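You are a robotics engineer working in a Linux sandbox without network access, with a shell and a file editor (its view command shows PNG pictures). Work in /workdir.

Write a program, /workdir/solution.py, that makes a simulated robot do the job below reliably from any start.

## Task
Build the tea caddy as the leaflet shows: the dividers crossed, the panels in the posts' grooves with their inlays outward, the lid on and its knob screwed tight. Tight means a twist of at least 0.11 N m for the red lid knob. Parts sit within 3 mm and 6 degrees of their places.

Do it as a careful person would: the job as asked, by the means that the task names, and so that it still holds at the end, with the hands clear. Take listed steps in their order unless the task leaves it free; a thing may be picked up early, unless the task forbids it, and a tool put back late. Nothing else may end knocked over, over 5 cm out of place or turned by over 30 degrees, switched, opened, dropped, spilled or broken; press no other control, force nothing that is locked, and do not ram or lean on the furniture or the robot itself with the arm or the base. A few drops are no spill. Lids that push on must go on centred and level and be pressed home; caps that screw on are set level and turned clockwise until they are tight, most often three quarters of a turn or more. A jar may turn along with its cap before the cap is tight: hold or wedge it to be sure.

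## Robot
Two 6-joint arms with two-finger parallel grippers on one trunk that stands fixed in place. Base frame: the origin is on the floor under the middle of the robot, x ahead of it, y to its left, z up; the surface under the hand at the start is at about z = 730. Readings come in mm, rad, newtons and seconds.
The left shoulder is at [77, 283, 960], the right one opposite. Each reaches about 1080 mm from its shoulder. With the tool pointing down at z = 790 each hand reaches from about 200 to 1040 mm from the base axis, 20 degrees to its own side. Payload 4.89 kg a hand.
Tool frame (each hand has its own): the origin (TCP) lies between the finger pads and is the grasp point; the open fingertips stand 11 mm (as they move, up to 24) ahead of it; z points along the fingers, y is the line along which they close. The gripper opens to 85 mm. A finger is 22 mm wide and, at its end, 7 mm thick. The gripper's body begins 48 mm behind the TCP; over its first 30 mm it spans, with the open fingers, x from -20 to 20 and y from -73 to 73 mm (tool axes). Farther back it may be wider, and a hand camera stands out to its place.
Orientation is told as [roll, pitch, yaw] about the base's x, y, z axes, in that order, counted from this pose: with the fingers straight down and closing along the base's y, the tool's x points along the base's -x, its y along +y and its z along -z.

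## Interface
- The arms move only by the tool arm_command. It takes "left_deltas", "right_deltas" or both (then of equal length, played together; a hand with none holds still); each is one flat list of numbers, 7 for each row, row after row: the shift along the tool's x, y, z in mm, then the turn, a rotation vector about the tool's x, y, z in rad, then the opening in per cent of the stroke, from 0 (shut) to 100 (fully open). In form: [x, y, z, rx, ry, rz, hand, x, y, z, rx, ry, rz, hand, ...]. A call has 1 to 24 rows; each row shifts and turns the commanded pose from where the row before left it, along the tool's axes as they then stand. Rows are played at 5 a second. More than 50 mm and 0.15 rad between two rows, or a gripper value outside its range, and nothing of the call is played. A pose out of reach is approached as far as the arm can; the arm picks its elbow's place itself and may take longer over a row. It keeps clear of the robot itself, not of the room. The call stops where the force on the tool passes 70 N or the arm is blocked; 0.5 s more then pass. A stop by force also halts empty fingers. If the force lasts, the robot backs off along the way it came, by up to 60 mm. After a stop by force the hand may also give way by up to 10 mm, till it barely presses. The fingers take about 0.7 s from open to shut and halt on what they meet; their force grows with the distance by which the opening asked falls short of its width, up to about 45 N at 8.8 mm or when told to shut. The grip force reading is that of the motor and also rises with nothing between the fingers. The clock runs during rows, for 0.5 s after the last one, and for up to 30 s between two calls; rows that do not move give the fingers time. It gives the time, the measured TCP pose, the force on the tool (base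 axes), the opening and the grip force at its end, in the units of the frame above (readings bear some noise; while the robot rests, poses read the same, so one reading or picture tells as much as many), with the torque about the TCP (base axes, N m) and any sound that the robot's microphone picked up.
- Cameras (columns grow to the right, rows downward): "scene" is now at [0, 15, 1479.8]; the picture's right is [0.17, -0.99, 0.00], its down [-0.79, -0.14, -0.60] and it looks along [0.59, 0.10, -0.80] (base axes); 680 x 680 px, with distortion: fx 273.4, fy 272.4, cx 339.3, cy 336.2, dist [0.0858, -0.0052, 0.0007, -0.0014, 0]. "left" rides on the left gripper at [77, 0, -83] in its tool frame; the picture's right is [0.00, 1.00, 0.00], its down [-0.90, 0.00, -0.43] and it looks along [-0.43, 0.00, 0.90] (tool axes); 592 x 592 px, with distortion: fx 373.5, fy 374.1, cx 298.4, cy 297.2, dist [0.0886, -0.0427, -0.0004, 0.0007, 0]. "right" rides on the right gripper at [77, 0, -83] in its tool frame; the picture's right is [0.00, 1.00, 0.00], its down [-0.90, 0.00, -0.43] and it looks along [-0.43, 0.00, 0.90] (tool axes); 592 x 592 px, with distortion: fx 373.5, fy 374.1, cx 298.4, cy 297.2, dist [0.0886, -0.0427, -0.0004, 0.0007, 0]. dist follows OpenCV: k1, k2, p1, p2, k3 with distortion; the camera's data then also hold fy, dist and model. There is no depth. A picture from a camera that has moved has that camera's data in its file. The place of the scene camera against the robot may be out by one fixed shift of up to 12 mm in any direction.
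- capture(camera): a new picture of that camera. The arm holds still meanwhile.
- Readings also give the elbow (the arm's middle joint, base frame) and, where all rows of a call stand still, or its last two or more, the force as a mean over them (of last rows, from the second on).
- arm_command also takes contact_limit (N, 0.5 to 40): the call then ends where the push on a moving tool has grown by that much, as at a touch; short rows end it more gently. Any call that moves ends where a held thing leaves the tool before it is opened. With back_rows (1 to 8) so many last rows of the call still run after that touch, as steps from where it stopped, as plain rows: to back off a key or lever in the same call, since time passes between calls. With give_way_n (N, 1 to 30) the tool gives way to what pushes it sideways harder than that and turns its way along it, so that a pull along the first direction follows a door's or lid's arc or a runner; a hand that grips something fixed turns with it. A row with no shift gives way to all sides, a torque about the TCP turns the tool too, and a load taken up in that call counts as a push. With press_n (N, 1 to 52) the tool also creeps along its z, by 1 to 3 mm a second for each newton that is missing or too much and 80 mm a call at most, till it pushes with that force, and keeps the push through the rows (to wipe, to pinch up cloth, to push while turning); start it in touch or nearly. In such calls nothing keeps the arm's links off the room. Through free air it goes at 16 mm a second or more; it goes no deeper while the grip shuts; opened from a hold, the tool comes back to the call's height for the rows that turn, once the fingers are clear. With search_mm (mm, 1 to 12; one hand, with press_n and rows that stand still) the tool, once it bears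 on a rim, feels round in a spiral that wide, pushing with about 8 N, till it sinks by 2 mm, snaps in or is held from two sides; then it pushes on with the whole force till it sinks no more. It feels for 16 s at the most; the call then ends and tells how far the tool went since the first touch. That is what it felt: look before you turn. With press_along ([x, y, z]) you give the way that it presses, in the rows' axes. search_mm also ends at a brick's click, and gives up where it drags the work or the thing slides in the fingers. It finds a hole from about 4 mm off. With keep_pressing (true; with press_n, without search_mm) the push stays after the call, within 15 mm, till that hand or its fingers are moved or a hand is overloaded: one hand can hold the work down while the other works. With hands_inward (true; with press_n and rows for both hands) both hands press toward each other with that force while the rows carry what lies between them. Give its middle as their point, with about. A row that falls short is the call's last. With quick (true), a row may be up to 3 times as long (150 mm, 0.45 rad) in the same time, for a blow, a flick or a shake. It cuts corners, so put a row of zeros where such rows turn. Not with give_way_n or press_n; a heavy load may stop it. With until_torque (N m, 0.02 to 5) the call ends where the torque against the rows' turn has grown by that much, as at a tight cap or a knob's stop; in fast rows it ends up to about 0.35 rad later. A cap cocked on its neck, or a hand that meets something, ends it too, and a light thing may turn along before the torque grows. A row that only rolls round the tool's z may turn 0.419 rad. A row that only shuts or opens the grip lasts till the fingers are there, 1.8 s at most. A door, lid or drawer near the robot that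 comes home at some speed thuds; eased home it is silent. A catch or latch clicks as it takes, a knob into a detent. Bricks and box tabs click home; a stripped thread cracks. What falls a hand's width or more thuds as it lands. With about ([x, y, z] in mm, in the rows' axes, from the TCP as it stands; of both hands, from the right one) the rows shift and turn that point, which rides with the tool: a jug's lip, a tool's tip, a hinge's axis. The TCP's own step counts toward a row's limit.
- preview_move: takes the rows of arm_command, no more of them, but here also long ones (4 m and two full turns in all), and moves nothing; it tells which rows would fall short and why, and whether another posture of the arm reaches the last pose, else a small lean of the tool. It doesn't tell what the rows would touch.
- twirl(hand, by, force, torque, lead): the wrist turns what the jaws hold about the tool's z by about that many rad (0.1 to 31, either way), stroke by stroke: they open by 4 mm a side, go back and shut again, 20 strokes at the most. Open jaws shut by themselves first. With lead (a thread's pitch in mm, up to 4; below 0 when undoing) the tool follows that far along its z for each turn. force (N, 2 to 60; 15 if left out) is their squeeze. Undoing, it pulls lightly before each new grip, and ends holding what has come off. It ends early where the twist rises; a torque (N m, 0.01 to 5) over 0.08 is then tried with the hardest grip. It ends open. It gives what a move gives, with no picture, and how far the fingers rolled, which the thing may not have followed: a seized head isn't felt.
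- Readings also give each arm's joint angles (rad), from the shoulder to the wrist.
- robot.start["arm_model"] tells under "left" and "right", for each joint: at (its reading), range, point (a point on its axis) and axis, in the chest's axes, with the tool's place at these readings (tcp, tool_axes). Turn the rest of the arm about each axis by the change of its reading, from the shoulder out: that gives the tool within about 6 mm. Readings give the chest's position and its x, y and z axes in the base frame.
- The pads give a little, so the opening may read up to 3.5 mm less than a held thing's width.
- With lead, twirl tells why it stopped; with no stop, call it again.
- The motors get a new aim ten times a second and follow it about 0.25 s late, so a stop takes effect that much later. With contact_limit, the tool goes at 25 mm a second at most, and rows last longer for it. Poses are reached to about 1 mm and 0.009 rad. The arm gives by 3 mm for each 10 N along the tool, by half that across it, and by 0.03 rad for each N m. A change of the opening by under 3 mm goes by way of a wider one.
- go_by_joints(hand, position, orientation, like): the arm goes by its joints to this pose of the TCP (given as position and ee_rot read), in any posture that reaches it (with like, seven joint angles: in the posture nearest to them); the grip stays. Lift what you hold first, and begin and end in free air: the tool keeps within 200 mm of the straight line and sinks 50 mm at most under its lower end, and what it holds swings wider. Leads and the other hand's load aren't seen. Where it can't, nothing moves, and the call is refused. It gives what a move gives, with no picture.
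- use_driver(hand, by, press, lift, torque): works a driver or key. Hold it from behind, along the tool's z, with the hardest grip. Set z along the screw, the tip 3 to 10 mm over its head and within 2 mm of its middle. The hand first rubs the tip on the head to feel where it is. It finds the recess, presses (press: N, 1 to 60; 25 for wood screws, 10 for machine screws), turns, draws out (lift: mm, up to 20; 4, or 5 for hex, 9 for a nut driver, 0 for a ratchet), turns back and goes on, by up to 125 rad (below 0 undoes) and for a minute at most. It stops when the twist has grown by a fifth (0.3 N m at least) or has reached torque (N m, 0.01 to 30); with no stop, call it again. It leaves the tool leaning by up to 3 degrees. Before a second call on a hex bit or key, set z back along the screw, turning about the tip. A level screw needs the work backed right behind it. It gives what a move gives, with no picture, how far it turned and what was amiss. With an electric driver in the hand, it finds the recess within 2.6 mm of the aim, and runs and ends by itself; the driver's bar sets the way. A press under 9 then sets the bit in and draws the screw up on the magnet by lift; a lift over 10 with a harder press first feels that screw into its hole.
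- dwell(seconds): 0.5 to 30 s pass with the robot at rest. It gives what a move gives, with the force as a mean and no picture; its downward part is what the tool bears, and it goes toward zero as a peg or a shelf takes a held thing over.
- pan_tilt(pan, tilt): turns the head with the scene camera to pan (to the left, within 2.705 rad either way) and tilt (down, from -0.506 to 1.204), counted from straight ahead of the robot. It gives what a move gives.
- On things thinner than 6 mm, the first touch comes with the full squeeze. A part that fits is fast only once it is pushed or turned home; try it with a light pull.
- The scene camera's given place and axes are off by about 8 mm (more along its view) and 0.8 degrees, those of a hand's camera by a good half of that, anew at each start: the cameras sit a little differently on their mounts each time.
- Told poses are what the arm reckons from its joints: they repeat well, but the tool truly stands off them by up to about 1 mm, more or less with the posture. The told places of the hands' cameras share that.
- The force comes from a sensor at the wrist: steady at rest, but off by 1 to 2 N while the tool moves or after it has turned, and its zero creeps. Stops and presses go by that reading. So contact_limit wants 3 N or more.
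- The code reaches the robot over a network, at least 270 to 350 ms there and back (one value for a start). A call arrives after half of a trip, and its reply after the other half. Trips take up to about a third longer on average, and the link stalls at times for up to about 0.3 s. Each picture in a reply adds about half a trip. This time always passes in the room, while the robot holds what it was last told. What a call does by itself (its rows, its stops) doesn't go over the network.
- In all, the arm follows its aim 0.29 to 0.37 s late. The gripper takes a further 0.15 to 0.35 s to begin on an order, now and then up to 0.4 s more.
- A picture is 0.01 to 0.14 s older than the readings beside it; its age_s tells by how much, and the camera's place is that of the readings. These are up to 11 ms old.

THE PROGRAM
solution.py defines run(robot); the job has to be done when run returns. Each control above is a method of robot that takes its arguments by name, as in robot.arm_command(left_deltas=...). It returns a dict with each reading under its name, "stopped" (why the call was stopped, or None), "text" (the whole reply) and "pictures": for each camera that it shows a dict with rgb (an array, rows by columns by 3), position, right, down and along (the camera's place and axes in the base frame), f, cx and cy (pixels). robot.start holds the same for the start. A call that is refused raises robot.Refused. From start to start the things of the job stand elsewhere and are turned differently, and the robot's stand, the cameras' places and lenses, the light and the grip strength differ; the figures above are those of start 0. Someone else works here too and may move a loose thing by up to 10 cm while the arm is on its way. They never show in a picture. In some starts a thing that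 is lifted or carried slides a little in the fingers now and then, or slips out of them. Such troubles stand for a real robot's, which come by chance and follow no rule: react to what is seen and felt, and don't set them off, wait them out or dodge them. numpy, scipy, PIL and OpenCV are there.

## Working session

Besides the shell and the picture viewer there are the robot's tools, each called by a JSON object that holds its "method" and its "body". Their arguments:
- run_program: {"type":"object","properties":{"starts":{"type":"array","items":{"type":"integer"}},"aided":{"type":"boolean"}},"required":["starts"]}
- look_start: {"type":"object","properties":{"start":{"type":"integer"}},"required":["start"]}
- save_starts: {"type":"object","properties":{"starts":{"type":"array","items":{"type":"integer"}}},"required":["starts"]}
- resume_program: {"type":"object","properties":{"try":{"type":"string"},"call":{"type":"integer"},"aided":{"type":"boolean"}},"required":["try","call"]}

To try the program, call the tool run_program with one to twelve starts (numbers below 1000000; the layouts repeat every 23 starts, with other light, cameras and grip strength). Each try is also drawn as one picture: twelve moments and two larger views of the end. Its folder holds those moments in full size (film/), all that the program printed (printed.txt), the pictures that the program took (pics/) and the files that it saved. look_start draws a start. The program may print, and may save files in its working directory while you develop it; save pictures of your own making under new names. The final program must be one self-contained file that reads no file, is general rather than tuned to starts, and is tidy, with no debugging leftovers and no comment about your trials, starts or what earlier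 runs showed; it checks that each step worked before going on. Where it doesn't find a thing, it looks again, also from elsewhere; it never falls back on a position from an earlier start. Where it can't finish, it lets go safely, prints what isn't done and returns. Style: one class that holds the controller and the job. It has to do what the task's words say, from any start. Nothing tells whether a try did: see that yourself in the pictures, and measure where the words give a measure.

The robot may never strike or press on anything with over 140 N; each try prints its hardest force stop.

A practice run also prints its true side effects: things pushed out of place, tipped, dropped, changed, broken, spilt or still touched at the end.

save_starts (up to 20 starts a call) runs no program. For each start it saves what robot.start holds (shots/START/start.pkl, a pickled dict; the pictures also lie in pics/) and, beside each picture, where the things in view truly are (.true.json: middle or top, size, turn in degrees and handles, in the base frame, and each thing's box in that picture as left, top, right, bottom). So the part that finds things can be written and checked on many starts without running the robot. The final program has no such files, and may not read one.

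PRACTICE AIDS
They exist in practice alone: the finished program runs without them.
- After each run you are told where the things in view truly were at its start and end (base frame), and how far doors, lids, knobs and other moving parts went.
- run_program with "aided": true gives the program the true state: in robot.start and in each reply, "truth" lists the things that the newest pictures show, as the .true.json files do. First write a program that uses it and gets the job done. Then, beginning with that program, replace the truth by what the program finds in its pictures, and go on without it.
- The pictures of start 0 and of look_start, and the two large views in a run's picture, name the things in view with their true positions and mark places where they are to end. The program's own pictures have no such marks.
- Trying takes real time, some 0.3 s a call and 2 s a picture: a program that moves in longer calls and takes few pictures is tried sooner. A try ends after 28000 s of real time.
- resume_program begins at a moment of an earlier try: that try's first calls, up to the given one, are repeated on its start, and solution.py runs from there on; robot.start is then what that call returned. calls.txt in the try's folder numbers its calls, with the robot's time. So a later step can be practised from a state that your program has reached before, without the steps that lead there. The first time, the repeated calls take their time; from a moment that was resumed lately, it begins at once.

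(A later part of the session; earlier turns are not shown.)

```bash
cd /workdir; cat src/f_plan.py src/g_job.py src/z_dbg.py
```

```text
    # ------------------------------------------------------------ planning

    def strain(self, tools):
        """How awkward the TCP poses are; infinite where the arm or the grasp won't do."""
        low, high = arm_at(tools, self.side), arm_at(moved(tools, 100 * Z), self.side)
        able = low.able & high.able & (lean_of(tools) < 50 * DEGREE) & (abs(tools[..., 2, 1]) < 0.35)
        cost = (4 * lean_of(tools) + 0.2 * abs(low.roll) + 3 * np.maximum(abs(low.roll) - 2.6, 0)
                + 0.03 * np.maximum(high.reach - 785, 0))
        return np.where(able, cost, np.inf)

    def has_room(self, part, pose, grasp, width, margin):
        """Whether the hand, open and shut, is clear of everything with the part at this pose."""
        tool, solids = pose @ grasp, self.solids(part)
        spread, shut = tool @ finger_boxes(min(width + 2 * FINGER_PLAY, STROKE)), tool @ finger_boxes(width)
        hand, own = tool @ HAND_BOXES, pose @ part.shape.boxes
        floor, others, fingers = solids[:2], solids[2:], np.vstack([spread, shut])
        return (clearance(fingers, others, 5) > margin
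                and clearance(fingers, floor, 2) > 1 and clearance(np.vstack([spread, hand]), own, 2) > 1
                and clearance(np.vstack([hand, link_boxes(tool, self.side)]), solids) > 2 + 2 * margin)

    def holds(self, part, pose, final):
        """Grasps of the part at this pose, with their widths and costs."""
        options = [grip for grip in GRIPS[part.kind] if grip.final or not final]
        tools = pose @ np.array([grip.pose for grip in options])
        level = (lean_of(tools) < (10 if final else 50) * DEGREE) & (abs(tools[:, 2, 1]) < 0.35)
        options, tools = [grip for grip, keep in zip(options, level) if keep], tools[level]
        if not options:
            return tools, np.zeros(0), np.zeros(0)
        tips = heights(tools[:, None] @ np.array([finger_boxes(grip.width)[0] for grip in options])[:, None])
        lift = np.maximum(heights(pose @ part.shape.boxes)[0].min() + 1.7 - tips[0][:, 0], 0)
        tools = moved(tools, np.outer(lift, Z))
        anchors = np.array([grip.anchor for grip in options]) @ pose[:3, :3].T
        widths = np.array([grip.width for grip in options], float)
        costs = (self.strain(tools) + norm(anchors[:, :2], axis=1) / 20 - anchors[:, 2] / 30
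                 + widths / 40 + lift / 10)
        return inv(pose) @ tools, widths, costs

    def moves(self, part, pose, targets, final, margin):
        """Ways to take the part from this pose to the targets, one for each target, best first."""
        grasps, widths, costs = self.holds(part, pose, final)
        usable = np.argsort(costs)[:min(np.isfinite(costs).sum(), 150)]
        if not len(usable) or not len(targets):
            return
        tools = targets @ grasps[usable, None]
        total = costs[usable, None] + self.strain(tools)
        if final:
            total[lean_of(tools) > 10 * DEGREE] = np.inf
        free, served = {}, set()
        for flat in np.argsort(total, axis=None)[:min(np.isfinite(total).sum(), 3000)]:
            row, target = divmod(flat, len(targets))
            grasp, width = grasps[usable[row]], widths[usable[row]]
            if row not in free:
                free[row] = self.has_room(part, pose, grasp, width, margin)
            if free[row] and target not in served and self.has_room(part, targets[target], grasp, width, margin):
                served.add(target)
                yield Record(part=part, grasp=grasp, width=width, target=targets[target], index=target,
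                             final=final, cost=total[row, target])

    def rests(self, part):
        """Poses in which the part can be put down for a while, on the roomiest places in reach."""
        half, solids = part.shape.half, self.solids(part)
        places = self.ground(20)
        local = placed(inv(self.base.pose), places)
        beyond = (abs(local[:, :2] - np.mean(BOARD, 1)) - np.ptp(BOARD, 1) / 2).max(1)
        edge = (np.ptp(TABLE, 1) / 2 - abs(local[:, :2] - np.mean(TABLE, 1))).min(1)
        size = norm(half[:2])
        places = places[(abs(beyond) > size + 15) & (edge > size + 70) & (local[:, 2] < 0)]
        room = np.array([clearance(frame(place)[None] @ box(1, 1, (1, 70)), solids[2:], 130)
                         for place in places])
        worth = room - 0.15 * abs(arm_at(frame(places + 60 * Z) @ DOWN, self.side).reach - 560)
        worth[room < size + 12] = -np.inf
        spots = []
        while len(spots) < 3 and np.isfinite(worth.max()):
            spots.append(places[worth.argmax()])
            worth[norm(places - spots[-1], axis=1) < 90] = -np.inf
        ups = {"divider": ("z", "-z", "y", "-y"), "panel": ("z", "-z", "y", "-y"),
               "post": ("z", "x", "-x", "y", "-y"), "knob": ("z", "x"), "lid": ("z",)}[part.kind]
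        poses = [frame(spot + Z * (abs(UP[up][2, :3]) @ half)) @ spins(Z, 24) @ UP[up]
                 for spot in spots for up in ups]
        for rack in self.rack_poses(part):
            on_end = rack @ frame(Z * (half[0] - half[2])) @ products(spins(Z, 2), [UP["x"], UP["-x"]])
            if clearance(on_end[0] @ part.shape.boxes, solids[len(JIG.boxes):]) > 10:
                poses.append(on_end)
        return np.vstack(poses) if poses else np.zeros((0, 4, 4))

    def plan(self, parts, goals):
        """The first move of the shortest chain of moves that takes one of the parts to a goal."""
        def turnovers(part, poses):
            """The least number of rests that the part needs to come to stand as at the goal."""
            upright = np.max(poses[..., 2, :3] @ goals[:, 2, :3].T, -1)
            flat = (part.kind in RACKS) & (abs(poses[..., 2, 1]) > 0.7)
            return np.where(flat, 2, np.round(1 - upright))

        def first_move(part, pose, depth, margin):
            if turnovers(part, pose) > depth:
                return None
            if not depth:
                return next(self.moves(part, pose, goals, True, margin), None)
            if id(part) not in rests:
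                rests[id(part)] = self.rests(part)
            targets = rests[id(part)][turnovers(part, rests[id(part)]) < depth]
            for move in islice(self.moves(part, pose, targets, False, margin), 40 // depth):
                if first_move(part, move.target, depth - 1, margin):
                    return move
            return None

        rests = {}
        for depth, margin in product(range(4), (4, 1.5)):
            found = [move for part in parts if (move := first_move(part, part.pose, depth, margin))]
            if found:
                return min(found, key=lambda move: move.cost)
        raise Mishap(f"no way was found to grasp the {parts[0].kind}")

    # ------------------------------------------------------------ handling

    def measure_held(self, by_base):
        """See how the held part lies between the fingers."""
        part, view = self.held, self.look(by_base)
        spin = 0.04 if part.kind == "lid" else 0.004
        self.track(part, view, (3, 0.3, 3, 0.003, 0.05, spin), (1.5, 0.6, 1.5, 0.005, 0.02, spin),
                   self.tool[:3, :3])
        part.grip = inv(self.tool) @ part.pose
        return view

    def pick(self, move):
        """Look at the part once more from above, then grasp it."""
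        part, self.opening = move.part, STROKE
        self.travel(part.pose @ move.grasp)
        expected = part.pose
        self.track(part, self.look(), (3, 3, 0, 0, 0, 0.04), (2, 2, 0.5, 0.01, 0.01, 0.04))
        if not part.seen or gap_between(part.pose, expected)[0] > 6:
            part.pose = expected
            raise Mishap(f"the {part.kind} has moved")
        target = part.pose @ move.grasp
        self.opening = min(move.width + 2 * FINGER_PLAY, STROKE)
        above = moved(target, Z * round(self.tool[2, 3] - target[2, 3]))
        self.glide([*tool_line(self.tool, above, self.side)] + [above] * 4)
        self.approach(target)
        self.grip(0)
        if not -3.5 < self.gap - move.width < 2.5:
            self.grip(move.width + 2 * FINGER_PLAY)
            raise Mishap(f"the fingers missed the {part.kind}")
        part.width, part.grip, part.step, self.held = move.width, inv(move.grasp), None, part
        part.grip[[0, 2], 3] = (inv(self.tool) @ part.pose)[[0, 2], 3]

    def approach(self, target):
        """Bring the open fingers down round a part, feeling for anything in their way."""
        depth = round(self.tool[2, 3] - target[2, 3])
        count = max(depth // 5, 1)
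        shifts = np.round(np.outer(np.arange(1, count + 1) / count, -depth * Z)
                          + (target[:3, 3] - self.tool[:3, 3]) * (1, 1, 0))
        if self.play(moved(self.tool, shifts), contact_limit=7) and self.tool[2, 3] > target[2, 3] + 3:
            raise Mishap("the fingers met something on the way down")

    def height_over(self, goal):
        """How far the held part's lowest point is above the goal's."""
        boxes = self.held.shape.boxes
        return heights(self.held.pose @ boxes)[0].min() - heights(goal @ boxes)[0].min()

    def align(self, goal, height, tries=3):
        """Put the held part's lower end over the goal, trading half degrees against millimetres."""
        part, aim = self.held, moved(goal, height * Z)
        keys = CORNERS * np.minimum(part.shape.half, (50, 50, np.inf))
        keys = keys[np.argsort(keys @ goal[2, :3])[:4]]
        for _ in range(tries):
            turns = np.round(turn_of(aim @ inv(part.pose)) / TURN_STEP) + grid(*[(-1, 0, 1)] * 3)
            turns = np.vstack([np.zeros(3), turns * TURN_STEP])
            poses = moved(self.tool, turn=turns) @ part.grip
            errors = placed(aim, keys) - placed(poses, keys)
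            shifts = np.round(errors.mean(1))
            shifts[0] = 0
            left = (errors - shifts[:, None]) * (1, 1, 0.15)
            costs = np.sqrt(dot(left, left).mean(1)) + 10 * norm(turn_of(aim @ inv(poses)), axis=1)
            costs[0] -= 0.1
            best = costs.argmin()
            if best == 0:
                break
            self.glide(tool_line(self.tool, moved(self.tool, shifts[best], turns[best]), self.side))

    def sink(self, goal, height, limit):
        """Go down to a height over the goal, slowly at both ends; return whether it was stopped."""
        depth = round(self.height_over(goal) - height)
        fast = max(depth - 8, 0) // 3
        steps = [1] * min(depth, 6) + [3] * fast + [1] * (depth - 6 - 3 * fast)
        return bool(steps) and self.lower(steps, limit)

    def enter(self, goal, gate, below, by_base):
        """Take the held part past a narrow opening, gate mm over the goal, and on to the next."""
        for count, hop in enumerate(HOPS):
            self.align(moved(goal, goal[:3, :2] @ hop), gate + 2.5)
            if not self.sink(goal, below, 4) or self.height_over(goal) < gate - 2.5:
                return
            self.rise(3)
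            if count % 3 == 0:
                self.measure_held(by_base)
        raise Mishap(f"the {self.held.kind} does not go in")

    def set_down(self, goal, gates, by_base, lead_in=lambda view, goal: goal):
        """Carry the held part to the goal, through the gates, until it bears on its seat."""
        part = self.held
        distance, angle = gap_between(part.pose, goal)
        if distance < 8 and angle < 0.3 and abs(self.height_over(goal)) < 2:
            gates = ()
            self.rise(2)
            self.measure_held(by_base)
            self.align(goal, 2)
        else:
            self.travel(goal @ inv(part.grip))
            self.measure_held(by_base)
            self.align(goal, self.height_over(goal), tries=1)
            depth = round(self.height_over(goal) - max(gates, default=0) - 5)
            if self.lower([5] * (depth // 5) + [depth % 5], 7):
                raise Mishap(f"the {part.kind} met something on the way down")
            first = lead_in(self.measure_held(by_base), goal)
            if not gates:
                self.align(goal, 3, tries=2)
        for gate, below in zip(gates, [*gates[1:], 0]):
            self.enter(first if below else goal, gate, below + 2.5 if below else -3, by_base)
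        for limit in (5, 8, 12):
            if self.height_over(goal) > 1.2 or limit == 5:
                self.sink(goal, -4, limit)
        if abs(self.height_over(goal)) > 2.5:
            raise Mishap(f"the {part.kind} does not reach its seat")

    def release(self):
        part, self.held = self.held, None
        self.grip(part.width + 2 * FINGER_PLAY)
        self.rise(max(self.lifted(self.tool)[2, 3] - self.tool[2, 3], 1))
        self.grip(STROKE)

    def recover(self):
        """After a mishap, put down what is held and get the hand up."""
        if self.held:
            part = self.held
            self.rise(max(self.lifted(self.tool)[2, 3] - self.tool[2, 3], 1))
            rests, grasp = self.rests(part), inv(part.grip)
            costs = self.strain(rests @ grasp)
            for rest in rests[np.argsort(costs)[:np.isfinite(costs).sum()]]:
                if self.has_room(part, rest, grasp, part.width, 1.5):
                    self.set_down(rest, self.rest_gates(part, rest), False)
                    self.release()
                    return
            raise Mishap(f"there is no place to put the {part.kind} down")
        self.opening = max(self.opening, self.gap)
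        self.rise(max(self.lifted(self.tool)[2, 3] - self.tool[2, 3], 1))

    @staticmethod
    def rest_gates(part, rest):
        return (RAIL_HEIGHT,) if part.kind in RACKS and abs(rest[2, 0]) > 0.7 else ()

    # ------------------------------------------------------------ the job

    def steps(self):
        """The leaflet's steps: each part's poses on the base and the heights of its openings."""
        def step(name, kind, place, turn, alike, gates):
            goals = self.base.pose @ frame(turn=turn * QUARTER * Z) @ frame(place) @ alike
            return Record(name=name, kind=kind, goals=goals, gates=gates, crossing=len(gates) == 3)

        return ([step("a lower divider", "divider", (0, 19, 20), turn, FLIPS[[0, 3]], (5,))
                   for turn in (0, 2)]
                + [step("an upper divider", "divider", (0, 19, 20), turn, FLIPS[1:3], (40, 20, 5))
                   for turn in (1, 3)]
                + [step("a post", "post", (-60, -60, 23), turn, FLIPS[:1], (10,)) for turn in range(4)]
                + [step("a panel", "panel", (0, -60, 28), turn, FLIPS[[0, 2]], (56,))
                   for turn in (2, 0, 1, 3)]
                + [step("the lid", "lid", (0, 0, 66.75), 0, FLIPS[[0, 3]], (7,)),
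                   step("the knob", "knob", (0, 0, 91.25), 0, spins(Z, 24), ())])

    def across_slots(self, view, goal):
        """Where an upper divider must start, to meet the slots of the lower ones as they stand."""
        ends = []
        for part in self.parts:
            if part.kind == "divider" and part.step and not part.step.crossing:
                self.fit(part, [view], (0.5, 0.1, 0.1, 0.003, 0.002, 0.002), axes=part.pose[:3, :3],
                         radii=(4, 2, 2))
                slots = placed(inv(goal) @ part.pose, np.array([(-19, 0, 0), (19, 0, 0)]))
                ends.append(slots[abs(slots[:, 1]).argmin(), :2])
        (x0, y0), (x1, y1) = ends
        return goal @ frame((0, (y0 + y1) / 2, 0), Z * 0.6 * (y1 - y0) / (x1 - x0))

    def sits(self, part, goal):
        distance, angle = gap_between(part.pose, goal)
        limit = 1.2 if part.kind == "divider" else 2.0
        return part.seen and distance < limit and angle < 3.5 * DEGREE

    def check(self, part, goal):
        """See that the part sits at its goal; if that is in doubt, look again from the side."""
        part.pose = goal
        self.track(part, self.look(by_base=True), (2, 2, 1, 0.02, 0.02, 0.05), (1, 1, 0.4, 0.01, 0.01, 0.03))
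        if not self.sits(part, goal):
            place, part.pose = goal[:3, 3], goal
            views = [self.look_at(place, 200, self.bearing(place) + turn * DEGREE, 55 * DEGREE, by_base=True)
                     for turn in (-45, 45)]
            self.settle(part, views, (2, 2, 2, 0.04, 0.04, 0.08), (2, 2, 2, 0.05, 0.05, 0.1))
        if not self.sits(part, goal):
            raise Mishap(f"the {part.kind} does not sit right")

    def screw_on(self, move):
        """Set the held knob on the lid's stud and turn it until it is tight."""
        knob, lid = move.part, self.parts[0]
        seat = moved(move.target, placed(lid.pose, np.array([[0, 0, 24.5]]))[0] - move.target[:3, 3])
        self.set_down(moved(seat, 4 * Z), (4,), True, self.over_stud)
        self.held, upright = None, self.tool
        for _ in range(5):
            self.reading = self.robot.twirl(hand=self.hand, by=9, force=20, torque=TWIST, lead=1.0)
            self.opening = self.gap
            if "torque" in (self.reading["stopped"] or ""):
                break
            tool = self.tool
            level = np.cross(tool[:3, 2], upright[:3, 2])
            self.glide([moved(tool, np.round(upright[:3, 3] - tool[:3, 3]) * (1, 1, 0), level)])
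        else:
            raise Mishap("the knob does not get tight")
        self.rise(50)
        self.grip(STROKE)
        knob.pose = seat

    def over_stud(self, view, goal):
        return goal

    def install(self, step):
        """Do one step of the leaflet, through as many moves and mishaps as it takes."""
        part, mishaps = None, 0
        while True:
            try:
                loose = [other for other in self.parts
                         if other.kind == step.kind and not other.step and other.pose is not None]
                if not loose or (part and part.pose is None):
                    self.take_stock(self.sweep(turn=25 * mishaps - 40))
                    part = None
                    loose = [other for other in self.parts
                             if other.kind == step.kind and not other.step and other.pose is not None]
                    if not loose:
                        raise Mishap(f"no {step.kind} was found")
                doubtful = part is not None or step.kind not in RACKS
                part = part or self.plan(loose, step.goals).part
                if doubtful:
                    self.find(part)
                move = self.plan([part], step.goals)
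                self.pick(move)
                if not move.final:
                    self.set_down(move.target, self.rest_gates(part, move.target), False)
                    self.release()
                    continue
                if step.kind == "knob":
                    self.screw_on(move)
                else:
                    extra = [self.across_slots] if step.crossing else []
                    self.set_down(move.target, step.gates, True, *extra)
                    self.release()
                    self.check(part, move.target)
                part.step = step
                return
            except Mishap as mishap:
                mishaps += 1
                print(f"{step.name}: {mishap}")
                self.recover()
                if mishaps > 4:
                    raise

    def build(self):
        self.find_board()
        views = self.circle_base()
        around = self.sweep()
        self.calibrate(views + around)
        self.take_stock(views + around)
        for step in self.steps():
            self.install(step)
        self.park()


def run(robot):
    CaddyBuilder(robot).build()


# ---------------------------------------------------------------- development only
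import pickle as _pk, time as _time, traceback as _tb
cv2.setNumThreads(1)
np.set_printoptions(precision=2, suppress=True, linewidth=220)
_LOG = [None]
def L(*a):
    print(*a, file=_LOG[0], flush=True)
class _Rec:
    def __init__(s, robot, keep=True):
        s._r, s.start, s.Refused, s.n, s.t = robot, robot.start, robot.Refused, 0, 0
        s._f = open('calls.pkl', 'wb') if keep else None
        if keep: _pk.dump(robot.start, s._f)
    def __getattr__(s, name):
        def call(**k):
            r = getattr(s._r, name)(**k); s.n += 1; s.t = r.get('time', s.t); s.truth = r.get('truth')
            if s._f: _pk.dump((name, k, r), s._f); s._f.flush()
            extra = [l for l in r.get('text', '').split('\n') if l and not l.startswith(('left', 'right', 'time', 'chest', 'head', 'stopped', 'truth', 'pic'))]
            if name != 'capture' and (extra or name == 'twirl'): L('      #%d %s' % (s.n, name), r.get('stopped'), extra[:4])
            return r
        return call
class Dbg(CaddyBuilder):
    def rel(s, T, G=None):
        D = inv(s.base.pose if G is None else G) @ T
        return '%s %s' % (D[:3, 3].round(2), (turn_of(D) / DEGREE).round(2))
    def tag(s): return '#%d t%.0f cpu%.0f' % (s.robot.n, s.robot.t, _time.process_time())
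    def play(s, poses, **o):
        try: r = super().play(poses, **o)
        finally:
            rd = s.reading
            if 'contact_limit' in o or rd['stopped']:
                L('     ', s.tag(), 'play', len(poses), o, 'F', rd[s.hand + '_force'], 'gap', s.gap, (rd['stopped'] or '')[:70], 'held ' + s.rel(s.held.pose, s.G) if s.held and hasattr(s, 'G') else 'tool ' + s.rel(s.tool, poses[-1]))
        return r
    def look(s, by_base=False):
        v = super().look(by_base); v.n = s.robot.n
        if by_base: L('     ', s.tag(), 'sway', v.sway * [1, 1, 1, 1e3, 1e3, 1e3])
        return v
    def tr(s, part):
        T = [t for t in getattr(s.robot, 'truth', None) or [] if part.kind in t['name'] and ('knob' in t['name']) == (part.kind == 'knob')]
        if not T or part.pose is None: return ''
        t = min(T, key=lambda t: norm(part.pose[:3, 3] - t['centre']))
        return 'TRUTH d %s yaw %s tilt %s' % ((part.pose[:3, 3] - t['centre']).round(1), t['yaw'], t['tilt'])
    def fit(s, thing, views, *a, **k):
        r = super().fit(thing, views, *a, **k); s.sc = r; return r
    def track(s, part, view, *a):
        b = part.pose; super().track(part, view, *a); n = len(s.outline(part, view))
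        L('    ', s.tag(), 'track', part.kind, s.rel(part.pose, b), 'seen', part.seen, 'n', n, 'q %.2f' % (edge_score(view, smooth(view), part.pose[None], s.outline(part, view))[0] / max(n, 1)), s.tr(part))
        s.snap(part, [view], b)
    def snap(s, part, views, before=None):
        if s.robot._f:
            with open('fits.pkl', 'ab') as f:
                _pk.dump([(v.n, part.kind, project(v, placed(part.pose, s.outline(part, v)[:, :3])).astype(np.float32), project(v, placed(s.base.pose, s.outline(s.base, v)[:, :3])).astype(np.float32)) for v in views], f)
    def recognise(s, part, views, poses):
        super().recognise(part, views, poses)
        L('    ', s.tag(), 'recognise', part.kind, len(poses), s.rel(part.pose), 'up', part.pose[2, :3], 'seen', part.seen, s.tr(part))
        if len(views) < 4: s.snap(part, views)
    def calibrate(s, views):
        super().calibrate(views); L(s.tag(), 'calib', s.base.pose[:3, 3], turn_of(s.base.pose) / DEGREE, s.mount * [1, 1, 1, 1e3, 1e3, 1e3], 'sway', np.abs([v.sway for v in views]).max(0) * [1, 1, 1, 1e3, 1e3, 1e3])
    def take_stock(s, views):
        super().take_stock(views); L(s.tag(), 'stock: missing', [p.kind for p in s.parts if p.pose is None], 'leaflet', (inv(s.base.pose) @ s.leaflet.pose)[:2, 3])
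    def pick(s, m):
        t = m.part.pose @ m.grasp; g = m.target @ m.grasp
        L('  ', s.tag(), 'pick', m.part.kind, s.rel(m.part.pose), 'final' if m.final else 'REST ' + s.rel(m.target), 'w', m.width, 'tcp', m.grasp[:3, 3].round(), 'lean %.0f>%.0f roll %.0f>%.0f reach %.0f>%.0f' % (lean_of(t) / DEGREE, lean_of(g) / DEGREE, arm_at(t, s.side).roll / DEGREE, arm_at(g, s.side).roll / DEGREE, arm_at(t, s.side).reach, arm_at(g, s.side).reach))
        super().pick(m); L('     ', s.tag(), 'gap', s.gap)
    def set_down(s, goal, *a):
        s.G = goal; super().set_down(goal, *a); L('    ', s.tag(), 'down', s.rel(s.held.pose, goal))
    def align(s, goal, h, tries=3):
        n = s.robot.n; super().align(goal, h, tries)
        low = np.array([[0, 0, -np.sign(goal[2, 2]) * s.held.shape.half[2]]])
        L('     ', s.tag(), 'align', s.robot.n - n, s.rel(s.held.pose, s.G), 'foot', placed(inv(s.G) @ s.held.pose, low)[0, :2], 'aim', (inv(s.G) @ goal)[:2, 3])
    def check(s, part, goal):
        try: super().check(part, goal)
        finally: L('    ', s.tag(), 'check', s.rel(part.pose, goal), part.seen)
    def install(s, step):
        L(s.tag(), '==', step.name); super().install(step)
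    def recover(s):
        L('  ', s.tag(), 'MISHAP', _tb.format_exc().strip().split('\n')[-1]); super().recover()
def run(robot, keep=True, log='log.txt'):
    _LOG[0] = open(log, 'w')
    b = Dbg(_Rec(robot, keep))
    try: b.build()
    except Exception:
        L(_tb.format_exc()); print(_tb.format_exc()[-300:])
    L(b.tag(), 'END')
    return b
```

```bash
cd /workdir; cat mock.py; cat t3.py | head -60; tail -60 /tmp/mock4.txt; ls runs/011_start0; cat m.py
```

```text
import sys,json,pickle,time
from solution import *
import solution as S
NAME=dict(lid='veneered',panel='inlaid',divider='slotted',post='grooved',knob='red lid')
COL=dict(table=(190,160,120),board=(125,130,122),dark=(100,76,63),green=(68,100,72),orange=(170,105,65),pale=(215,195,160),red=(160,55,42),paper=(200,192,182),black=(30,30,30),wood=(200,160,110))
class Refused(Exception): pass
class Mock:
    Refused=Refused
    def __init__(s,n,drop=None):
        s.st=pickle.load(open(f'/workdir/shots/{n}/start.pkl','rb')); s.start=s.st; s.rng=np.random.default_rng(n); s.drop=drop or {}; s.np=0
        T={}
        for c in('scene','left','right'):
            for t in json.load(open(f'/workdir/shots/{n}/pics/000_{c}.true.json'))['things']: T[(t['name'],tuple(t['centre']))]=t
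        T=list(T.values()); b=[t for t in T if t['name']=='caddy base'][0]; s.B=frame([*b['centre'][:2],755],b['yaw']*DEGREE*Z)
        l=[t for t in T if 'leaflet' in t['name']]; s.Lf=frame([*l[0]['centre'][:2],730],l[0]['yaw']*DEGREE*Z)@frame((0,-96,0)) if l else s.B@frame((0,290,-25))
        s.parts=[]
        for k in('divider','panel'):
            for i,y in enumerate(RACK_ROWS): s.parts.append(Record(kind=k,pose=s.B@frame((RACKS[k].x,y,-16+PARTS[k].half[2]))@FLIPS[int(k=='divider' and i>1)]))
        for t in T:
            for k in('lid','post','knob'):
                if t['name'].startswith(NAME[k]): s.parts.append(Record(kind=k,pose=frame(t['centre'],t['yaw']*DEGREE*Z)@frame(turn=round(t['tilt']/90)*QUARTER*X)))
        s.H={h:frame(s.st[h+'_position'],Rotation.from_euler('xyz',s.st[h+'_ee_rot']).as_rotvec())@DOWN for h in('left','right')}
        s.gap=dict(left=85.,right=85.); s.held=None; s.t=0; s.mount=frame(s.rng.normal(size=3)*3,s.rng.normal(size=3)*.005); s.tw=0; s.minc=99
        sp=[(-80,-66.25),(-66.25,-53.75),(-53.75,53.75),(53.75,66.25),(66.25,80)]
        s.bb=s.B@np.array([box(a,b,(-16,-11 if i%2 and j%2 else 0)) for i,a in enumerate(sp) for j,b in enumerate(sp)]+list(BASE.boxes[1:]))
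    def read(s,stopped=None):
        r=dict(time=s.t,stopped=stopped,text='')
        for h in s.H: r.update({h+'_position':s.H[h][:3,3].round(1).tolist(),h+'_ee_rot':Rotation.from_matrix((s.H[h]@DOWN)[:3,:3]).as_euler('xyz').round(3).tolist(),h+'_finger_gap':s.gap[h],h+'_force':[0,0,0],h+'_wrist_torque':[0,0,0]})
        return r
    def world(s,without=None):
        return np.vstack([s.B@JIG.boxes,s.bb,s.Lf@frame(turn=-27*DEGREE*X)@box(210,(0,2),(0,297))[None]]+[p.pose@PARTS[p.kind].boxes[:7 if not(p.kind=='lid' and s.held and s.held.kind=='knob') else 6 ] if p.kind=='lid' else p.pose@PARTS[p.kind].boxes for p in s.parts if p is not without and not(p.kind=='knob' and s.tw>=3)])
    def arm_command(s,contact_limit=None,**k):
        (key,rows),=[(a,b) for a,b in k.items() if a.endswith('deltas')]; h=key[:-7]; rows=np.reshape(rows,(-1,7)); s.t+=.8
        assert len(rows)<=24 and norm(rows[:,:3],axis=1).max()<=50 and norm(rows[:,3:6],axis=1).max()<=.15 and 0<=rows[:,6].min() and rows[:,6].max()<=100,rows
        for r in rows:
            s.t+=.2; old=s.H[h]; new=old@frame(r[:3],r[3:6]); a=arm_at(new,1 if h=='left' else -1)
            if a.reach>815 or abs(a.roll)>172*DEGREE: S.L('MOCK out of reach',a.reach,a.roll)
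            want=r[6]*.85
            if s.held and want>s.gap[h]: s.held=None
            if not s.held:
                if want<s.gap[h]:
                    for p in s.parts:
                        sw=(old@box(11,s.gap[h]/2,(fingertip(30)-37,fingertip(30)-.5)))[None]; bx=p.pose@PARTS[p.kind].boxes
                        hit=[b for b in bx if clearance(sw,b[None],2)<0]
                        if hit and want<3:
                            y=placed(inv(old)@np.array(hit),CORNERS)[...,1]; want=np.ptp(y); p.pose=moved(p.pose,-old[:3,1]*(y.max()+y.min())/2); s.held=p; s.G=inv(old)@p.pose; s.np+=1; s.nrow=0; break
                s.gap[h]=want
            W=s.world(s.held); n=int(norm(r[:3])/.5)+1 if contact_limit else 1
            for i in range(1,n+1):
                H=old@frame(r[:3]*i/n,r[3:6]*i/n); own=np.vstack([H@finger_boxes(s.gap[h]),H@HAND_BOXES,link_boxes(H,1 if h=='left' else -1)])
                c=clearance(own,W,3); c2=clearance(H@s.G@PARTS[s.held.kind].boxes,W,3) if s.held else 9
                if s.held and s.held.kind=='knob':
                    lid=[p for p in s.parts if p.kind=='lid'][0]; d=(inv(lid.pose)@H@s.G)[:3,3]
                    if norm(d[:2])<10: c2=min(c2,d[2]-28.5)
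                if contact_limit and min(c,c2)<-.6: return s.read('stopped: the force on the tool changed by as much as was asked')
                if not contact_limit and min(c,c2)<-1.5: S.L('MOCK collision hand %.1f held %.1f'%(c,c2)); s.minc=min(s.minc,c,c2)
                s.H[h]=H
                if s.held: s.held.pose=H@s.G
            if s.held:
                s.nrow+=1
                if s.np in s.drop and s.nrow==s.drop[s.np][0]:
                    up=UP[s.drop[s.np][1]]; p=s.held; s.held=None; s.gap[h]=0
                    for _ in range(999):
                        q=(inv(s.B)@p.pose)[:2,3]+s.rng.normal(size=2)*(20+_); lev=-16 if abs(q[0])<400 and -110<q[1]<190 else -25
                        P=s.B@frame([*q,lev+abs(up[2,:3])@PARTS[p.kind].half],s.rng.uniform(0,7)*Z)@up
                        if clearance(P@PARTS[p.kind].boxes,s.world(p)[2:],9)>8 and clearance(P@PARTS[p.kind].boxes,s.world(p),3)>-.1 and q[1]>-150: break
                    p.pose=P; S.L('MOCK drop',p.kind,q); return s.read('stopped: left the tool')
        return s.read()
    def dwell(s,seconds): return s.read()
    def twirl(s,hand,**k):
        s.tw+=1; s.t+=35; kn=[p for p in s.parts if p.kind=='knob'][0]; kn.pose=moved(kn.pose,-1.2*Z); s.held=None; s.gap[hand]=44.5
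        if s.tw==3:
            for p in s.parts:
                if p.kind=='lid': p.pose=moved(p.pose,turn=-.17*Z)
        return s.read('the twist at the wrist rose to the torque asked for' if s.tw>=3 else None)
    def capture(s,camera):
        p=dict(s.st['pictures'][camera]); told=s.H[camera]@CAMERA; C=told@s.mount; s.t+=.5
        p.update(position=told[:3,3],right=told[:3,0],down=told[:3,1],along=told[:3,2])
        v=Record(pose=C,lens=Record(f=p['f'],fy=p['fy'],cx=p['cx'],cy=p['cy'],dist=p['dist']))
        if not hasattr(s,'rays'):
            u=grid(range(592),range(592))[:,::-1]; q=cv2.undistortPoints(u[:,None].copy(),np.array([[p['f'],0,p['cx']],[0,p['fy'],p['cy']],[0,0,1]]),np.array(p['dist']))[:,0]
            s.rays=np.c_[q,np.ones(len(q))].reshape(592,592,3).astype(np.float32)
        img=np.zeros((592,592,3),np.float32)+(70,48,38); dep=np.full((592,592),1e9,np.float32)
        J=s.B@JIG.boxes; items=[(J[0]@box(1.01,1.02,1),'table',None),(J[1],'board',None)]+[(b,'wood',None) for b in J[2:]]+[(b,'dark',None) for b in s.bb[:25]]+[(b,'green',None) for b in s.bb[25:]]
        items+=[(s.Lf@frame(turn=-27*DEGREE*X)@box(210,(0,2),(0,297)),'paper',None)]+[(b,'black',None) for b in s.H[camera]@finger_boxes(s.gap[camera])]
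        for q in s.parts:
            bx=PARTS[q.kind].boxes
            if q.kind=='knob':
                pr=np.unique(np.c_[PARTS['knob'].curved[:,2].round(),norm(PARTS['knob'].curved[:,:2],axis=1).round(1)],axis=0); bx=[b for z in range(-15,15,2) for b in drum(pr[abs(pr[:,0]-z-1)<.6,1].mean()*1.03,(z,z+2))]
            items+=[(q.pose@b,dict(lid='dark',panel='pale',divider='orange',post='dark',knob='red')[q.kind],q) for b in bx]
        for b,col,q in items:
            P=placed(b,grid(*[(-1,0,1)]*3)); z=(P-C[:3,3])@C[:3,2]
            if z.max()<1: continue
            u=project(v,P); lo,hi=(np.clip(u.min(0)-3,0,592).astype(int),np.clip(u.max(0)+4,0,592).astype(int)) if z.min()>20 else((0,0),(592,592))
            if hi[0]<=lo[0] or hi[1]<=lo[1]: continue
            sl=np.s_[lo[1]:hi[1],lo[0]:hi[0]]; M=(inv(b)@C).astype(np.float32); d=s.rays[sl]@M[:3,:3].T+1e-12; a=(-1-M[:3,3])/d; c=(1-M[:3,3])/d
            tn=np.minimum(a,c); tf=np.maximum(a,c); t0=np.maximum(np.maximum(tn[...,0],tn[...,1]),tn[...,2]); ok=(np.minimum(np.minimum(tf[...,0],tf[...,1]),tf[...,2])>t0)&(t0>0)&(t0<dep[sl])
            ax=tn[ok].argmax(-1); nrm=unit(b[:3,:3].T)[ax]*-np.sign(d[ok][np.arange(len(ax)),ax])[:,None]; cc=np.tile(np.float32(COL[col]),(len(ax),1))
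            if q is not None:
                l=placed(inv(q.pose)@C,s.rays[sl][ok]*t0[ok][:,None])
                if q.kind=='panel': cc[(l[:,1]<-3.4)&(abs(l[:,0])/32.3+abs(l[:,2])/17<1)]=COL['red']
                if q.kind=='lid': top=(abs(l[:,2]+2)<.1)&(abs(l[:,:2]).max(1)<60); cc[top]=np.where((abs(l[top,0])>abs(l[top,1]))[:,None],COL['pale'],COL['orange'])
                if q.kind=='knob': nrm=unit((l-(0,0,3))@q.pose[:3,:3].T)
            img[sl][ok]=cc*(.72+nrm@np.array([.1,.06,.28]))[:,None]; dep[sl][ok]=t0[ok]
        p['rgb']=np.clip(cv2.GaussianBlur(img,(0,0),.7)+s.rng.normal(size=img.shape)*1.5,0,255).astype(np.uint8); s.last=p['rgb']
        return dict(pictures={camera:p})
if __name__=='__main__':
    for a in sys.argv[1:]:
        n,*d=a.split(','); m=Mock(int(n),{int(x.split(':')[0]):(int(x.split(':')[1]),x.split(':')[2]) for x in d}); t=time.time()
        b=S.run(m,False,f'/tmp/mock{n}.txt'); print(a,'sim %.0f s, %d calls, cpu %.0f, picks %d, minc %.1f'%(m.t,b.robot.n,time.time()-t,m.np,m.minc),sum(p.step is not None for p in b.parts),flush=True)
        cv2.imwrite('/workdir/m3.png',m.last[::-1,::-1,::-1])
import sys,pickle,time,glob
src=''.join(open('src/'+f).read() for f in('a_geo.py','b_models.py','c_pic.py'))
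src+='''
SURFACE=730.0
SWAY=[0.3]*3+[0.001]*3
class K:
    def __init__(self):
        self.random=np.random.default_rng(0); self.mount=np.zeros(6); self.parts=[]
        self.base=Record(shape=BASE,pose=None); self.leaflet=Record(shape=LEAFLET,pose=None)
    def hv(self,f):
        p=pickle.load(open(f,'rb')); v=self.make_view(p,self.mount); h=p['hand']
        v.fingers=v.told@inv(CAMERA)@finger_boxes(p['read'][h+'_finger_gap']); self.grade(v); v.p=p; return v
'''+open('src/d_eyes.py').read()
exec(src)
cv2.setNumThreads(1)
STARTS=[0,1,2,3,6,7,10,11,13,14,15,21]
def yaw(T): return np.degrees(np.arctan2(T[1,0],T[0,0]))
def draw(k,v,things,s=2,fing=False):
    im=cv2.resize(cv2.convertScaleAbs(v.image,alpha=1.3),None,fx=s,fy=s,interpolation=cv2.INTER_CUBIC)
    P=[placed(t.pose,k.outline(t,v)[:,:3]) for t in things]
    for u in (project(v,np.vstack(P))+.5)*s-.5: cv2.circle(im,tuple(np.round(u).astype(int)),1,(0,255,255),-1)
    if fing:
        m=cv2.resize(covered(v,v.fingers,1).astype(np.uint8),im.shape[1::-1],interpolation=cv2.INTER_NEAREST); cv2.drawContours(im,cv2.findContours(m,1,1)[0],-1,(255,0,255),1)
    return np.ascontiguousarray(im[::-1,::-1])
def sheet(ims,f,cols=3,size=520):
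    from PIL import Image
    M=np.zeros((size*((len(ims)+cols-1)//cols),size*cols,3),np.uint8)
    for i,im in enumerate(ims):
        q=size/max(im.shape[:2]);im=cv2.resize(im,None,fx=q,fy=q,interpolation=cv2.INTER_AREA)[:size,:size]
        M[i//cols*size:i//cols*size+im.shape[0],i%cols*size:i%cols*size+im.shape[1]]=im
    Image.fromarray(M).save(f)
if __name__=='__main__':
  np.set_printoptions(precision=2,suppress=True,linewidth=200)
  for s in range(26):
    st=pickle.load(open(f'shots/{s}/start.pkl','rb')); k=K(); t=time.time(); v=k.make_view(st['pictures']['scene'],np.zeros(6)); T=k.board_in(v)
    import json
    b=[x for c in('scene','left','right') for x in json.load(open(f'shots/{s}/pics/000_{c}.true.json'))['things'] if x['name']=='caddy base'][0]
    print(s,'%.2f'%k.dbg,None if T is None else (T[:2,3]-b['centre'][:2],round((yaw(T)-b['yaw']+180)%360-180,1)),'%.1fs'%(time.time()-t))
  for s in STARTS:
    st=pickle.load(open(f'runs/011_start{s}/start.pkl','rb')); k=K(); t=time.time(); v=k.make_view(st['pictures']['scene'],np.zeros(6)); k.base.pose=k.board_in(v)
    V=[k.hv(f'runs/011_start{s}/cal{i}.pkl') for i in range(6)]; q=k.calibrate(V)
    print(s,k.base.pose[:3,3],round(yaw(k.base.pose),2),k.mount[:3],k.mount[3:]*1000,round(q),np.abs([v.sway for v in V]).max(0)*[1,1,1,1e3,1e3,1e3],'%.1fs'%(time.time()-t))
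    pickle.dump((k.base.pose,k.mount),open(f'runs/011_start{s}/calib.pkl','wb'))
      #71 t94 cpu21 play 9 {'contact_limit': 4} F [0, 0, 0] gap 5.140938173594256 stopped: the force on the tool changed by as much as was asked held [-0.68  0.5   7.88] [ 0.33 -0.2  -0.06]
      #73 t96 cpu21 align 1 [-0.1   1.09  7.85] [-0.01  0.14 -0.05] foot [-0.15  1.08] aim [0.  1.2]
      #74 t97 cpu21 play 9 {'contact_limit': 4} F [0, 0, 0] gap 5.140938173594256 stopped: the force on the tool changed by as much as was asked held [-0.1   1.09  7.85] [-0.01  0.14 -0.05]
      #76 t98 cpu21 sway [-0.07  0.02 -0.09 -0.38  0.07 -0.11]
     #76 t98 cpu21 track divider [0.08 0.   0.07] [ 0.01 -0.04 -0.01] seen True n 122 q 0.46 
      #77 t99 cpu21 align 1 [-0.05 -1.52  7.93] [ 0.72  0.09 -0.01] foot [-0.08 -1.27] aim [-0.  -1.2]
      #78 t100 cpu21 play 9 {'contact_limit': 4} F [0, 0, 0] gap 5.140938173594256 stopped: the force on the tool changed by as much as was asked held [-0.05 -1.52  7.93] [ 0.72  0.09 -0.01]
      #80 t102 cpu21 align 1 [ 1.37 -0.1   7.93] [ 0.72  0.09 -0.01] foot [1.34 0.15] aim [1.3 0. ]
      #81 t103 cpu21 play 9 {'contact_limit': 4} F [0, 0, 0] gap 5.140938173594256 stopped: the force on the tool changed by as much as was asked held [ 1.37 -0.1   7.93] [ 0.72  0.09 -0.01]
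      #83 t105 cpu21 align 1 [-1.33 -0.23  7.95] [ 0.37 -0.25 -0.04] foot [-1.25 -0.1 ] aim [-1.3  0. ]
      #84 t106 cpu21 play 9 {'contact_limit': 4} F [0, 0, 0] gap 5.140938173594256 stopped: the force on the tool changed by as much as was asked held [-1.33 -0.23  7.95] [ 0.37 -0.25 -0.04]
      #86 t107 cpu21 sway [-0.15  0.05 -0.1  -0.11  0.43  0.07]
     #86 t107 cpu21 track divider [0.12 0.01 0.14] [ 0.   -0.09  0.04] seen True n 122 q 0.46 
   #86 t107 cpu21 MISHAP solution.Mishap: the divider does not go in
     #89 t112 cpu21 track divider [-0.08 -0.01 -0.09] [ 0.01  0.05 -0.02] seen True n 122 q 0.45 
      #89 t112 cpu21 align 0 [ 0.04 -0.09 88.79] [ 0.02  0.06 -0.03] foot [ 0.02 -0.08] aim [0. 0.]
      #90 t117 cpu22 play 17 {'contact_limit': 7} F [0, 0, 0] gap 5.140938173594256 stopped: the force on the tool changed by as much as was asked held [ 0.04 -0.09  8.29] [ 0.02  0.06 -0.03]
Traceback (most recent call last):
  File "/workdir/solution.py", line 1321, in install
    self.set_down(move.target, step.gates, True, *extra)
    ~~~~~~~~~~~~~^^^^^^^^^^^^^^^^^^^^^^^^^^^^^^^^^^^^^^^
  File "/workdir/solution.py", line 1412, in set_down
    s.G = goal; super().set_down(goal, *a); L('    ', s.tag(), 'down', s.rel(s.held.pose, goal))
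                ~~~~~~~~~~~~~~~~^^^^^^^^^^
  File "/workdir/solution.py", line 1190, in set_down
    self.enter(first if below else goal, gate, below + 2.5 if below else -3, by_base)
    ~~~~~~~~~~^^^^^^^^^^^^^^^^^^^^^^^^^^^^^^^^^^^^^^^^^^^^^^^^^^^^^^^^^^^^^^^^^^^^^^^
  File "/workdir/solution.py", line 1168, in enter
    raise Mishap(f"the {self.held.kind} does not go in")
solution.Mishap: the divider does not go in

During handling of the above exception, another exception occurred:

Traceback (most recent call last):
  File "/workdir/solution.py", line 1427, in run
    try: b.build()
         ~~~~~~~^^
  File "/workdir/solution.py", line 1340, in build
    self.install(step)
    ~~~~~~~~~~~~^^^^^^
  File "/workdir/solution.py", line 1421, in install
    L(s.tag(), '==', step.name); super().install(step)
                                 ~~~~~~~~~~~~~~~^^^^^^
  File "/workdir/solution.py", line 1329, in install
    self.recover()
    ~~~~~~~~~~~~^^
  File "/workdir/solution.py", line 1423, in recover
    L('  ', s.tag(), 'MISHAP', _tb.format_exc().strip().split('\n')[-1]); super().recover()
                                                                          ~~~~~~~~~~~~~~~^^
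  File "/workdir/solution.py", line 1212, in recover
    self.set_down(rest, self.rest_gates(part, rest), False)
    ~~~~~~~~~~~~~^^^^^^^^^^^^^^^^^^^^^^^^^^^^^^^^^^^^^^^^^^
  File "/workdir/solution.py", line 1412, in set_down
    s.G = goal; super().set_down(goal, *a); L('    ', s.tag(), 'down', s.rel(s.held.pose, goal))
                ~~~~~~~~~~~~~~~~^^^^^^^^^^
  File "/workdir/solution.py", line 1185, in set_down
    raise Mishap(f"the {part.kind} met something on the way down")
solution.Mishap: the divider met something on the way down

#90 t117 cpu22 END
cal0.pkl
cal1.pkl
cal2.pkl
cal3.pkl
cal4.pkl
cal5.pkl
calib.pkl
calls.txt
film
film.png
log.txt
pics
printed.txt
solution.py
start.pkl
sur0.pkl
sur1.pkl
sur2.pkl
sur3.pkl
sur4.pkl
sur5.pkl
sur6.pkl
sur7.pkl
sur8.pkl
sur9.pkl
import sys,pickle,numpy as np,cv2
from PIL import Image
def go(out,cols,scale,files):
    ims=[]
    for f in files:
        im=pickle.load(open(f,'rb'))['rgb'] if f.endswith('pkl') else np.array(Image.open(f).convert('RGB'))
        if im.shape[0]==592: im=im[::-1,::-1]
        ims.append(cv2.resize(np.ascontiguousarray(im),(int(592*scale),)*2,interpolation=cv2.INTER_AREA))
    while len(ims)%cols: ims.append(ims[0]*0)
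    Image.fromarray(np.vstack([np.hstack(ims[i:i+cols]) for i in range(0,len(ims),cols)])).save(out)
if __name__=='__main__': go(sys.argv[1],int(sys.argv[2]),float(sys.argv[3]),sys.argv[4:])
```

```bash
cd /workdir; ls runs/009_start4 runs/009_start4/pics runs/010_start0 runs/010_start0/pics | head -150; head -50 /tmp/mock4.txt | cut -c1-200
```

```text
runs/009_start4:
calls.txt
d0_after.pkl
d0_after.png
d0_held.pkl
d0_held.png
d0_hover.pkl
d0_hover.png
d1_after.pkl
d1_after.png
d1_held.pkl
d1_held.png
d1_hover.pkl
d1_hover.png
d2_after.pkl
d2_after.png
d2_held.pkl
d2_held.png
d2_hover.pkl
d2_hover.png
d3_after.pkl
d3_after.png
d3_held.pkl
d3_held.png
d3_hover.pkl
d3_hover.png
end.pkl
end.png
film
film.png
knob_held.pkl
knob_held.png
knob_hover.pkl
knob_hover.png
lid_after.pkl
lid_after.png
lid_held.pkl
lid_held.png
lid_hover.pkl
lid_hover.png
p0_after.pkl
p0_after.png
p0_held.pkl
p0_held.png
p0_hover.pkl
p0_hover.png
p1_after.pkl
p1_after.png
p1_held.pkl
p1_held.png
p1_hover.pkl
p1_hover.png
p2_after.pkl
p2_after.png
p2_held.pkl
p2_held.png
p2_hover.pkl
p2_hover.png
p3_after.pkl
p3_after.png
p3_held.pkl
p3_held.png
p3_hover.pkl
p3_hover.png
pics
printed.txt
sc.pkl
sc.png
solution.py
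w0_after.pkl
w0_after.png
w0_held.pkl
w0_held.png
w0_hover.pkl
w0_hover.png
w1_after.pkl
w1_after.png
w1_held.pkl
w1_held.png
w1_hover.pkl
w1_hover.png
w2_after.pkl
w2_after.png
w2_held.pkl
w2_held.png
w2_hover.pkl
w2_hover.png
w3_after.pkl
w3_after.png
w3_held.pkl
w3_held.png
w3_hover.pkl
w3_hover.png

runs/009_start4/pics:
000_left.json
000_left.png
000_right.json
000_right.png
000_scene.json
000_scene.png
012_left.json
012_left.png
022_left.json
022_left.png
032_left.json
032_left.png
048_left.json
048_left.png
053_left.json
053_left.png
063_left.json
063_left.png
079_left.json
079_left.png
086_left.json
086_left.png
097_left.json
097_left.png
112_left.json
112_left.png
121_left.json
121_left.png
130_left.json
130_left.png
145_left.json
145_left.png
154_left.json
154_left.png
163_left.json
163_left.png
178_left.json
178_left.png
184_left.json
184_left.png
193_left.json
193_left.png
203_left.json
203_left.png
212_left.json
212_left.png
221_left.json
221_left.png
235_left.json
235_left.png
243_left.json
243_left.png
252_left.json
252_left.png
267_left.json
#13 t21 cpu2 calib [739.01 194.   755.14] [  -0.     -0.   -135.04] [-1.92 -0.68  5.61  2.8  -8.35  0.73] sway [0.04 0.07 0.05 0.11 0.05 0.12]
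#31 t44 cpu4 calib [739.11 194.01 755.22] [  -0.     -0.   -134.98] [-2.   -0.47  5.51  3.35 -7.75 -0.21] sway [0.22 0.18 0.16 0.63 1.26 0.64]
     #31 t44 cpu5 recognise lid 1 [233.85 170.16   0.74] [  -0.08   -0.01 -177.  ] up [0. 0. 1.] seen True 
     #31 t44 cpu6 recognise panel 2 [-184.52  138.5    12.01] [-0.06  0.08  0.12] up [-0. -0.  1.] seen True 
     #31 t44 cpu7 recognise panel 2 [-184.65   70.84   11.91] [-0.01  0.04 -0.  ] up [-0. -0.  1.] seen True 
     #31 t44 cpu8 recognise panel 2 [-184.64    2.91   11.98] [-0.11  0.1   0.11] up [-0. -0.  1.] seen True 
     #31 t44 cpu9 recognise panel 2 [-184.64  -64.88   11.9 ] [-0.04  0.12  0.02] up [-0. -0.  1.] seen True 
     #31 t44 cpu10 recognise divider 2 [-324.44    2.97    3.94] [  -0.08   -0.23 -179.99] up [0. 0. 1.] seen True 
     #31 t44 cpu11 recognise divider 2 [-324.26  138.55    3.9 ] [179.44   0.16  -0.15] up [-0.    0.01 -1.  ] seen True 
     #31 t44 cpu12 recognise divider 2 [-324.21   70.68    3.99] [179.54   0.12  -0.23] up [-0.    0.01 -1.  ] seen True 
     #31 t44 cpu13 recognise divider 2 [-324.39  -65.03    3.93] [-0.39  0.08  0.02] up [-0.   -0.01  1.  ] seen True 
     #31 t44 cpu14 recognise post 1 [  7.38 175.72  16.75] [  0.07   0.42 110.07] up [-0.    0.01  1.  ] seen True 
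     #31 t44 cpu15 recognise post 1 [  -2.15 -152.98    7.67] [ 0.12 -0.03 70.93] up [0. 0. 1.] seen True 
     #31 t44 cpu17 recognise post 1 [331.43  24.28  16.94] [-0.05 -0.03 60.32] up [-0. -0.  1.] seen True 
     #31 t44 cpu18 recognise post 1 [347.08 -37.68  16.74] [ -0.65   0.7  169.06] up [-0.01  0.01  1.  ] seen True 
     #31 t44 cpu18 recognise knob 3 [425.32  -1.64 -10.07] [ 1.04 -0.32 89.89] up [0.02 0.01 1.  ] seen True 
#31 t44 cpu18 stock: missing [] leaflet [ 63.37 285.59]
#31 t44 cpu18 == a lower divider
   #31 t44 cpu18 pick divider [-324.39  -65.03    3.93] [-0.39  0.08  0.02] final w 5.0 tcp [ 0.  0. 26.] lean 0>0 roll 33>54 reach 757>626
     #33 t50 cpu19 track divider [-0.52 -0.04  0.1 ] [-0.   -0.24 -0.04] seen True n 126 q 0.42 
      #35 t55 cpu19 play 10 {'contact_limit': 7} F [0, 0, 0] gap 19.0  tool [ 0. -0.  0.] [-0. -0.  0.]
      #36 t56 cpu19 gap 5.140938173594256
      #39 t60 cpu19 sway [-0.02 -0.08  0.01 -0.3  -0.24 -0.1 ]
     #39 t60 cpu19 track divider [2.18 0.11 2.02] [-0.01 -0.89 -0.07] seen True n 124 q 0.47 
      #40 t61 cpu19 align 1 [-0.07 -0.28 74.01] [ 0.34 -0.54 -0.06] foot [ 0.12 -0.17] aim [-0.  0.]
      #41 t65 cpu19 play 13 {'contact_limit': 7} F [0, 0, 0] gap 5.140938173594256  held [ 0.   -0.36 11.01] [ 0.34 -0.54 -0.06]
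      #42 t65 cpu20 sway [-0.2   0.08 -0.09  0.17  0.72  0.28]
     #42 t65 cpu20 track divider [1.53 0.04 1.49] [ 0.01 -0.74 -0.02] seen True n 124 q 0.46 
      #43 t66 cpu20 align 1 [0.12 0.24 7.56] [-0.38  0.14 -0.06] foot [0.07 0.11] aim [-0.  0.]
      #44 t68 cpu20 play 10 {'contact_limit': 4} F [0, 0, 0] gap 5.140938173594256 stopped: the force on the tool changed by as much as was asked held [0.12 0.24 4.96] [-0.38  0.14 -0.06]
      #46 t69 cpu20 sway [-0.24  0.04 -0.06 -0.12  0.97  0.15]
     #46 t69 cpu20 track divider [1.11 0.01 1.08] [ 0.01 -0.53  0.03] seen True n 122 q 0.46 
      #47 t70 cpu20 align 1 [-0.18  0.53  7.95] [ 0.29 -0.39 -0.05] foot [-0.05  0.63] aim [0.  0.5]
      #48 t72 cpu20 play 9 {'contact_limit': 4} F [0, 0, 0] gap 5.140938173594256 stopped: the force on the tool changed by as much as was asked held [-0.26  0.6   5.95] [ 0.29 -0.39 -0.05]
      #50 t74 cpu20 align 1 [ 0.26 -0.44  7.9 ] [-0.4   0.3  -0.02] foot [ 0.15 -0.58] aim [ 0.  -0.5]
      #51 t75 cpu20 play 9 {'contact_limit': 4} F [0, 0, 0] gap 5.140938173594256 stopped: the force on the tool changed by as much as was asked held [ 0.19 -0.37  6.5 ] [-0.4   0.3  -0.02]
      #53 t77 cpu20 align 1 [ 0.52 -0.18  7.55] [ 0.29 -0.39 -0.05] foot [ 0.66 -0.08] aim [0.6 0. ]
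      #54 t78 cpu20 play 10 {'contact_limit': 4} F [0, 0, 0] gap 5.140938173594256 stopped: the force on the tool changed by as much as was asked held [ 0.45 -0.11  6.05] [ 0.29 -0.39 -0.05]
      #56 t79 cpu20 sway [-0.15  0.01 -0.09 -0.37  0.47  0.11]
     #56 t79 cpu20 track divider [0.91 0.01 0.87] [ 0.   -0.41  0.03] seen True n 122 q 0.46 
      #57 t80 cpu20 align 1 [-0.48 -0.19  7.9 ] [ 0.34  0.59 -0.01] foot [-0.68 -0.07] aim [-0.6  0. ]
      #58 t81 cpu20 play 10 {'contact_limit': 4} F [0, 0, 0] gap 5.140938173594256 stopped: the force on the tool changed by as much as was asked held [-0.48 -0.19  7.9 ] [ 0.34  0.59 -0.01]
      #60 t83 cpu20 align 1 [0.48 0.52 7.96] [ 0.34 -0.1  -0.01] foot [0.52 0.64] aim [0.6 0.6]
      #61 t84 cpu20 play 9 {'contact_limit': 4} F [0, 0, 0] gap 5.140938173594256 stopped: the force on the tool changed by as much as was asked held [0.48 0.52 7.66] [ 0.34 -0.1  -0.01]
      #63 t86 cpu20 align 1 [-0.48 -0.44  7.6 ] [-0.35  0.59  0.02] foot [-0.68 -0.56] aim [-0.6 -0.6]
      #64 t87 cpu20 play 10 {'contact_limit': 4} F [0, 0, 0] gap 5.140938173594256 stopped: the force on the tool changed by as much as was asked held [-0.48 -0.44  7.6 ] [-0.35  0.59  0.02]
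      #66 t88 cpu20 sway [-0.13 -0.01 -0.11 -0.43  0.39  0.14]
     #66 t88 cpu21 track divider [0.24 0.   0.25] [ 0.01 -0.14 -0.02] seen True n 122 q 0.46 
      #67 t90 cpu21 align 1 [ 0.61 -0.78  7.85] [ 0.68  0.15 -0.02] foot [ 0.56 -0.55] aim [ 0.6 -0.6]
      #68 t91 cpu21 play 9 {'contact_limit': 4} F [0, 0, 0] gap 5.140938173594256 stopped: the force on the tool changed by as much as was asked held [ 0.61 -0.78  7.85] [ 0.68  0.15 -0.02]
```

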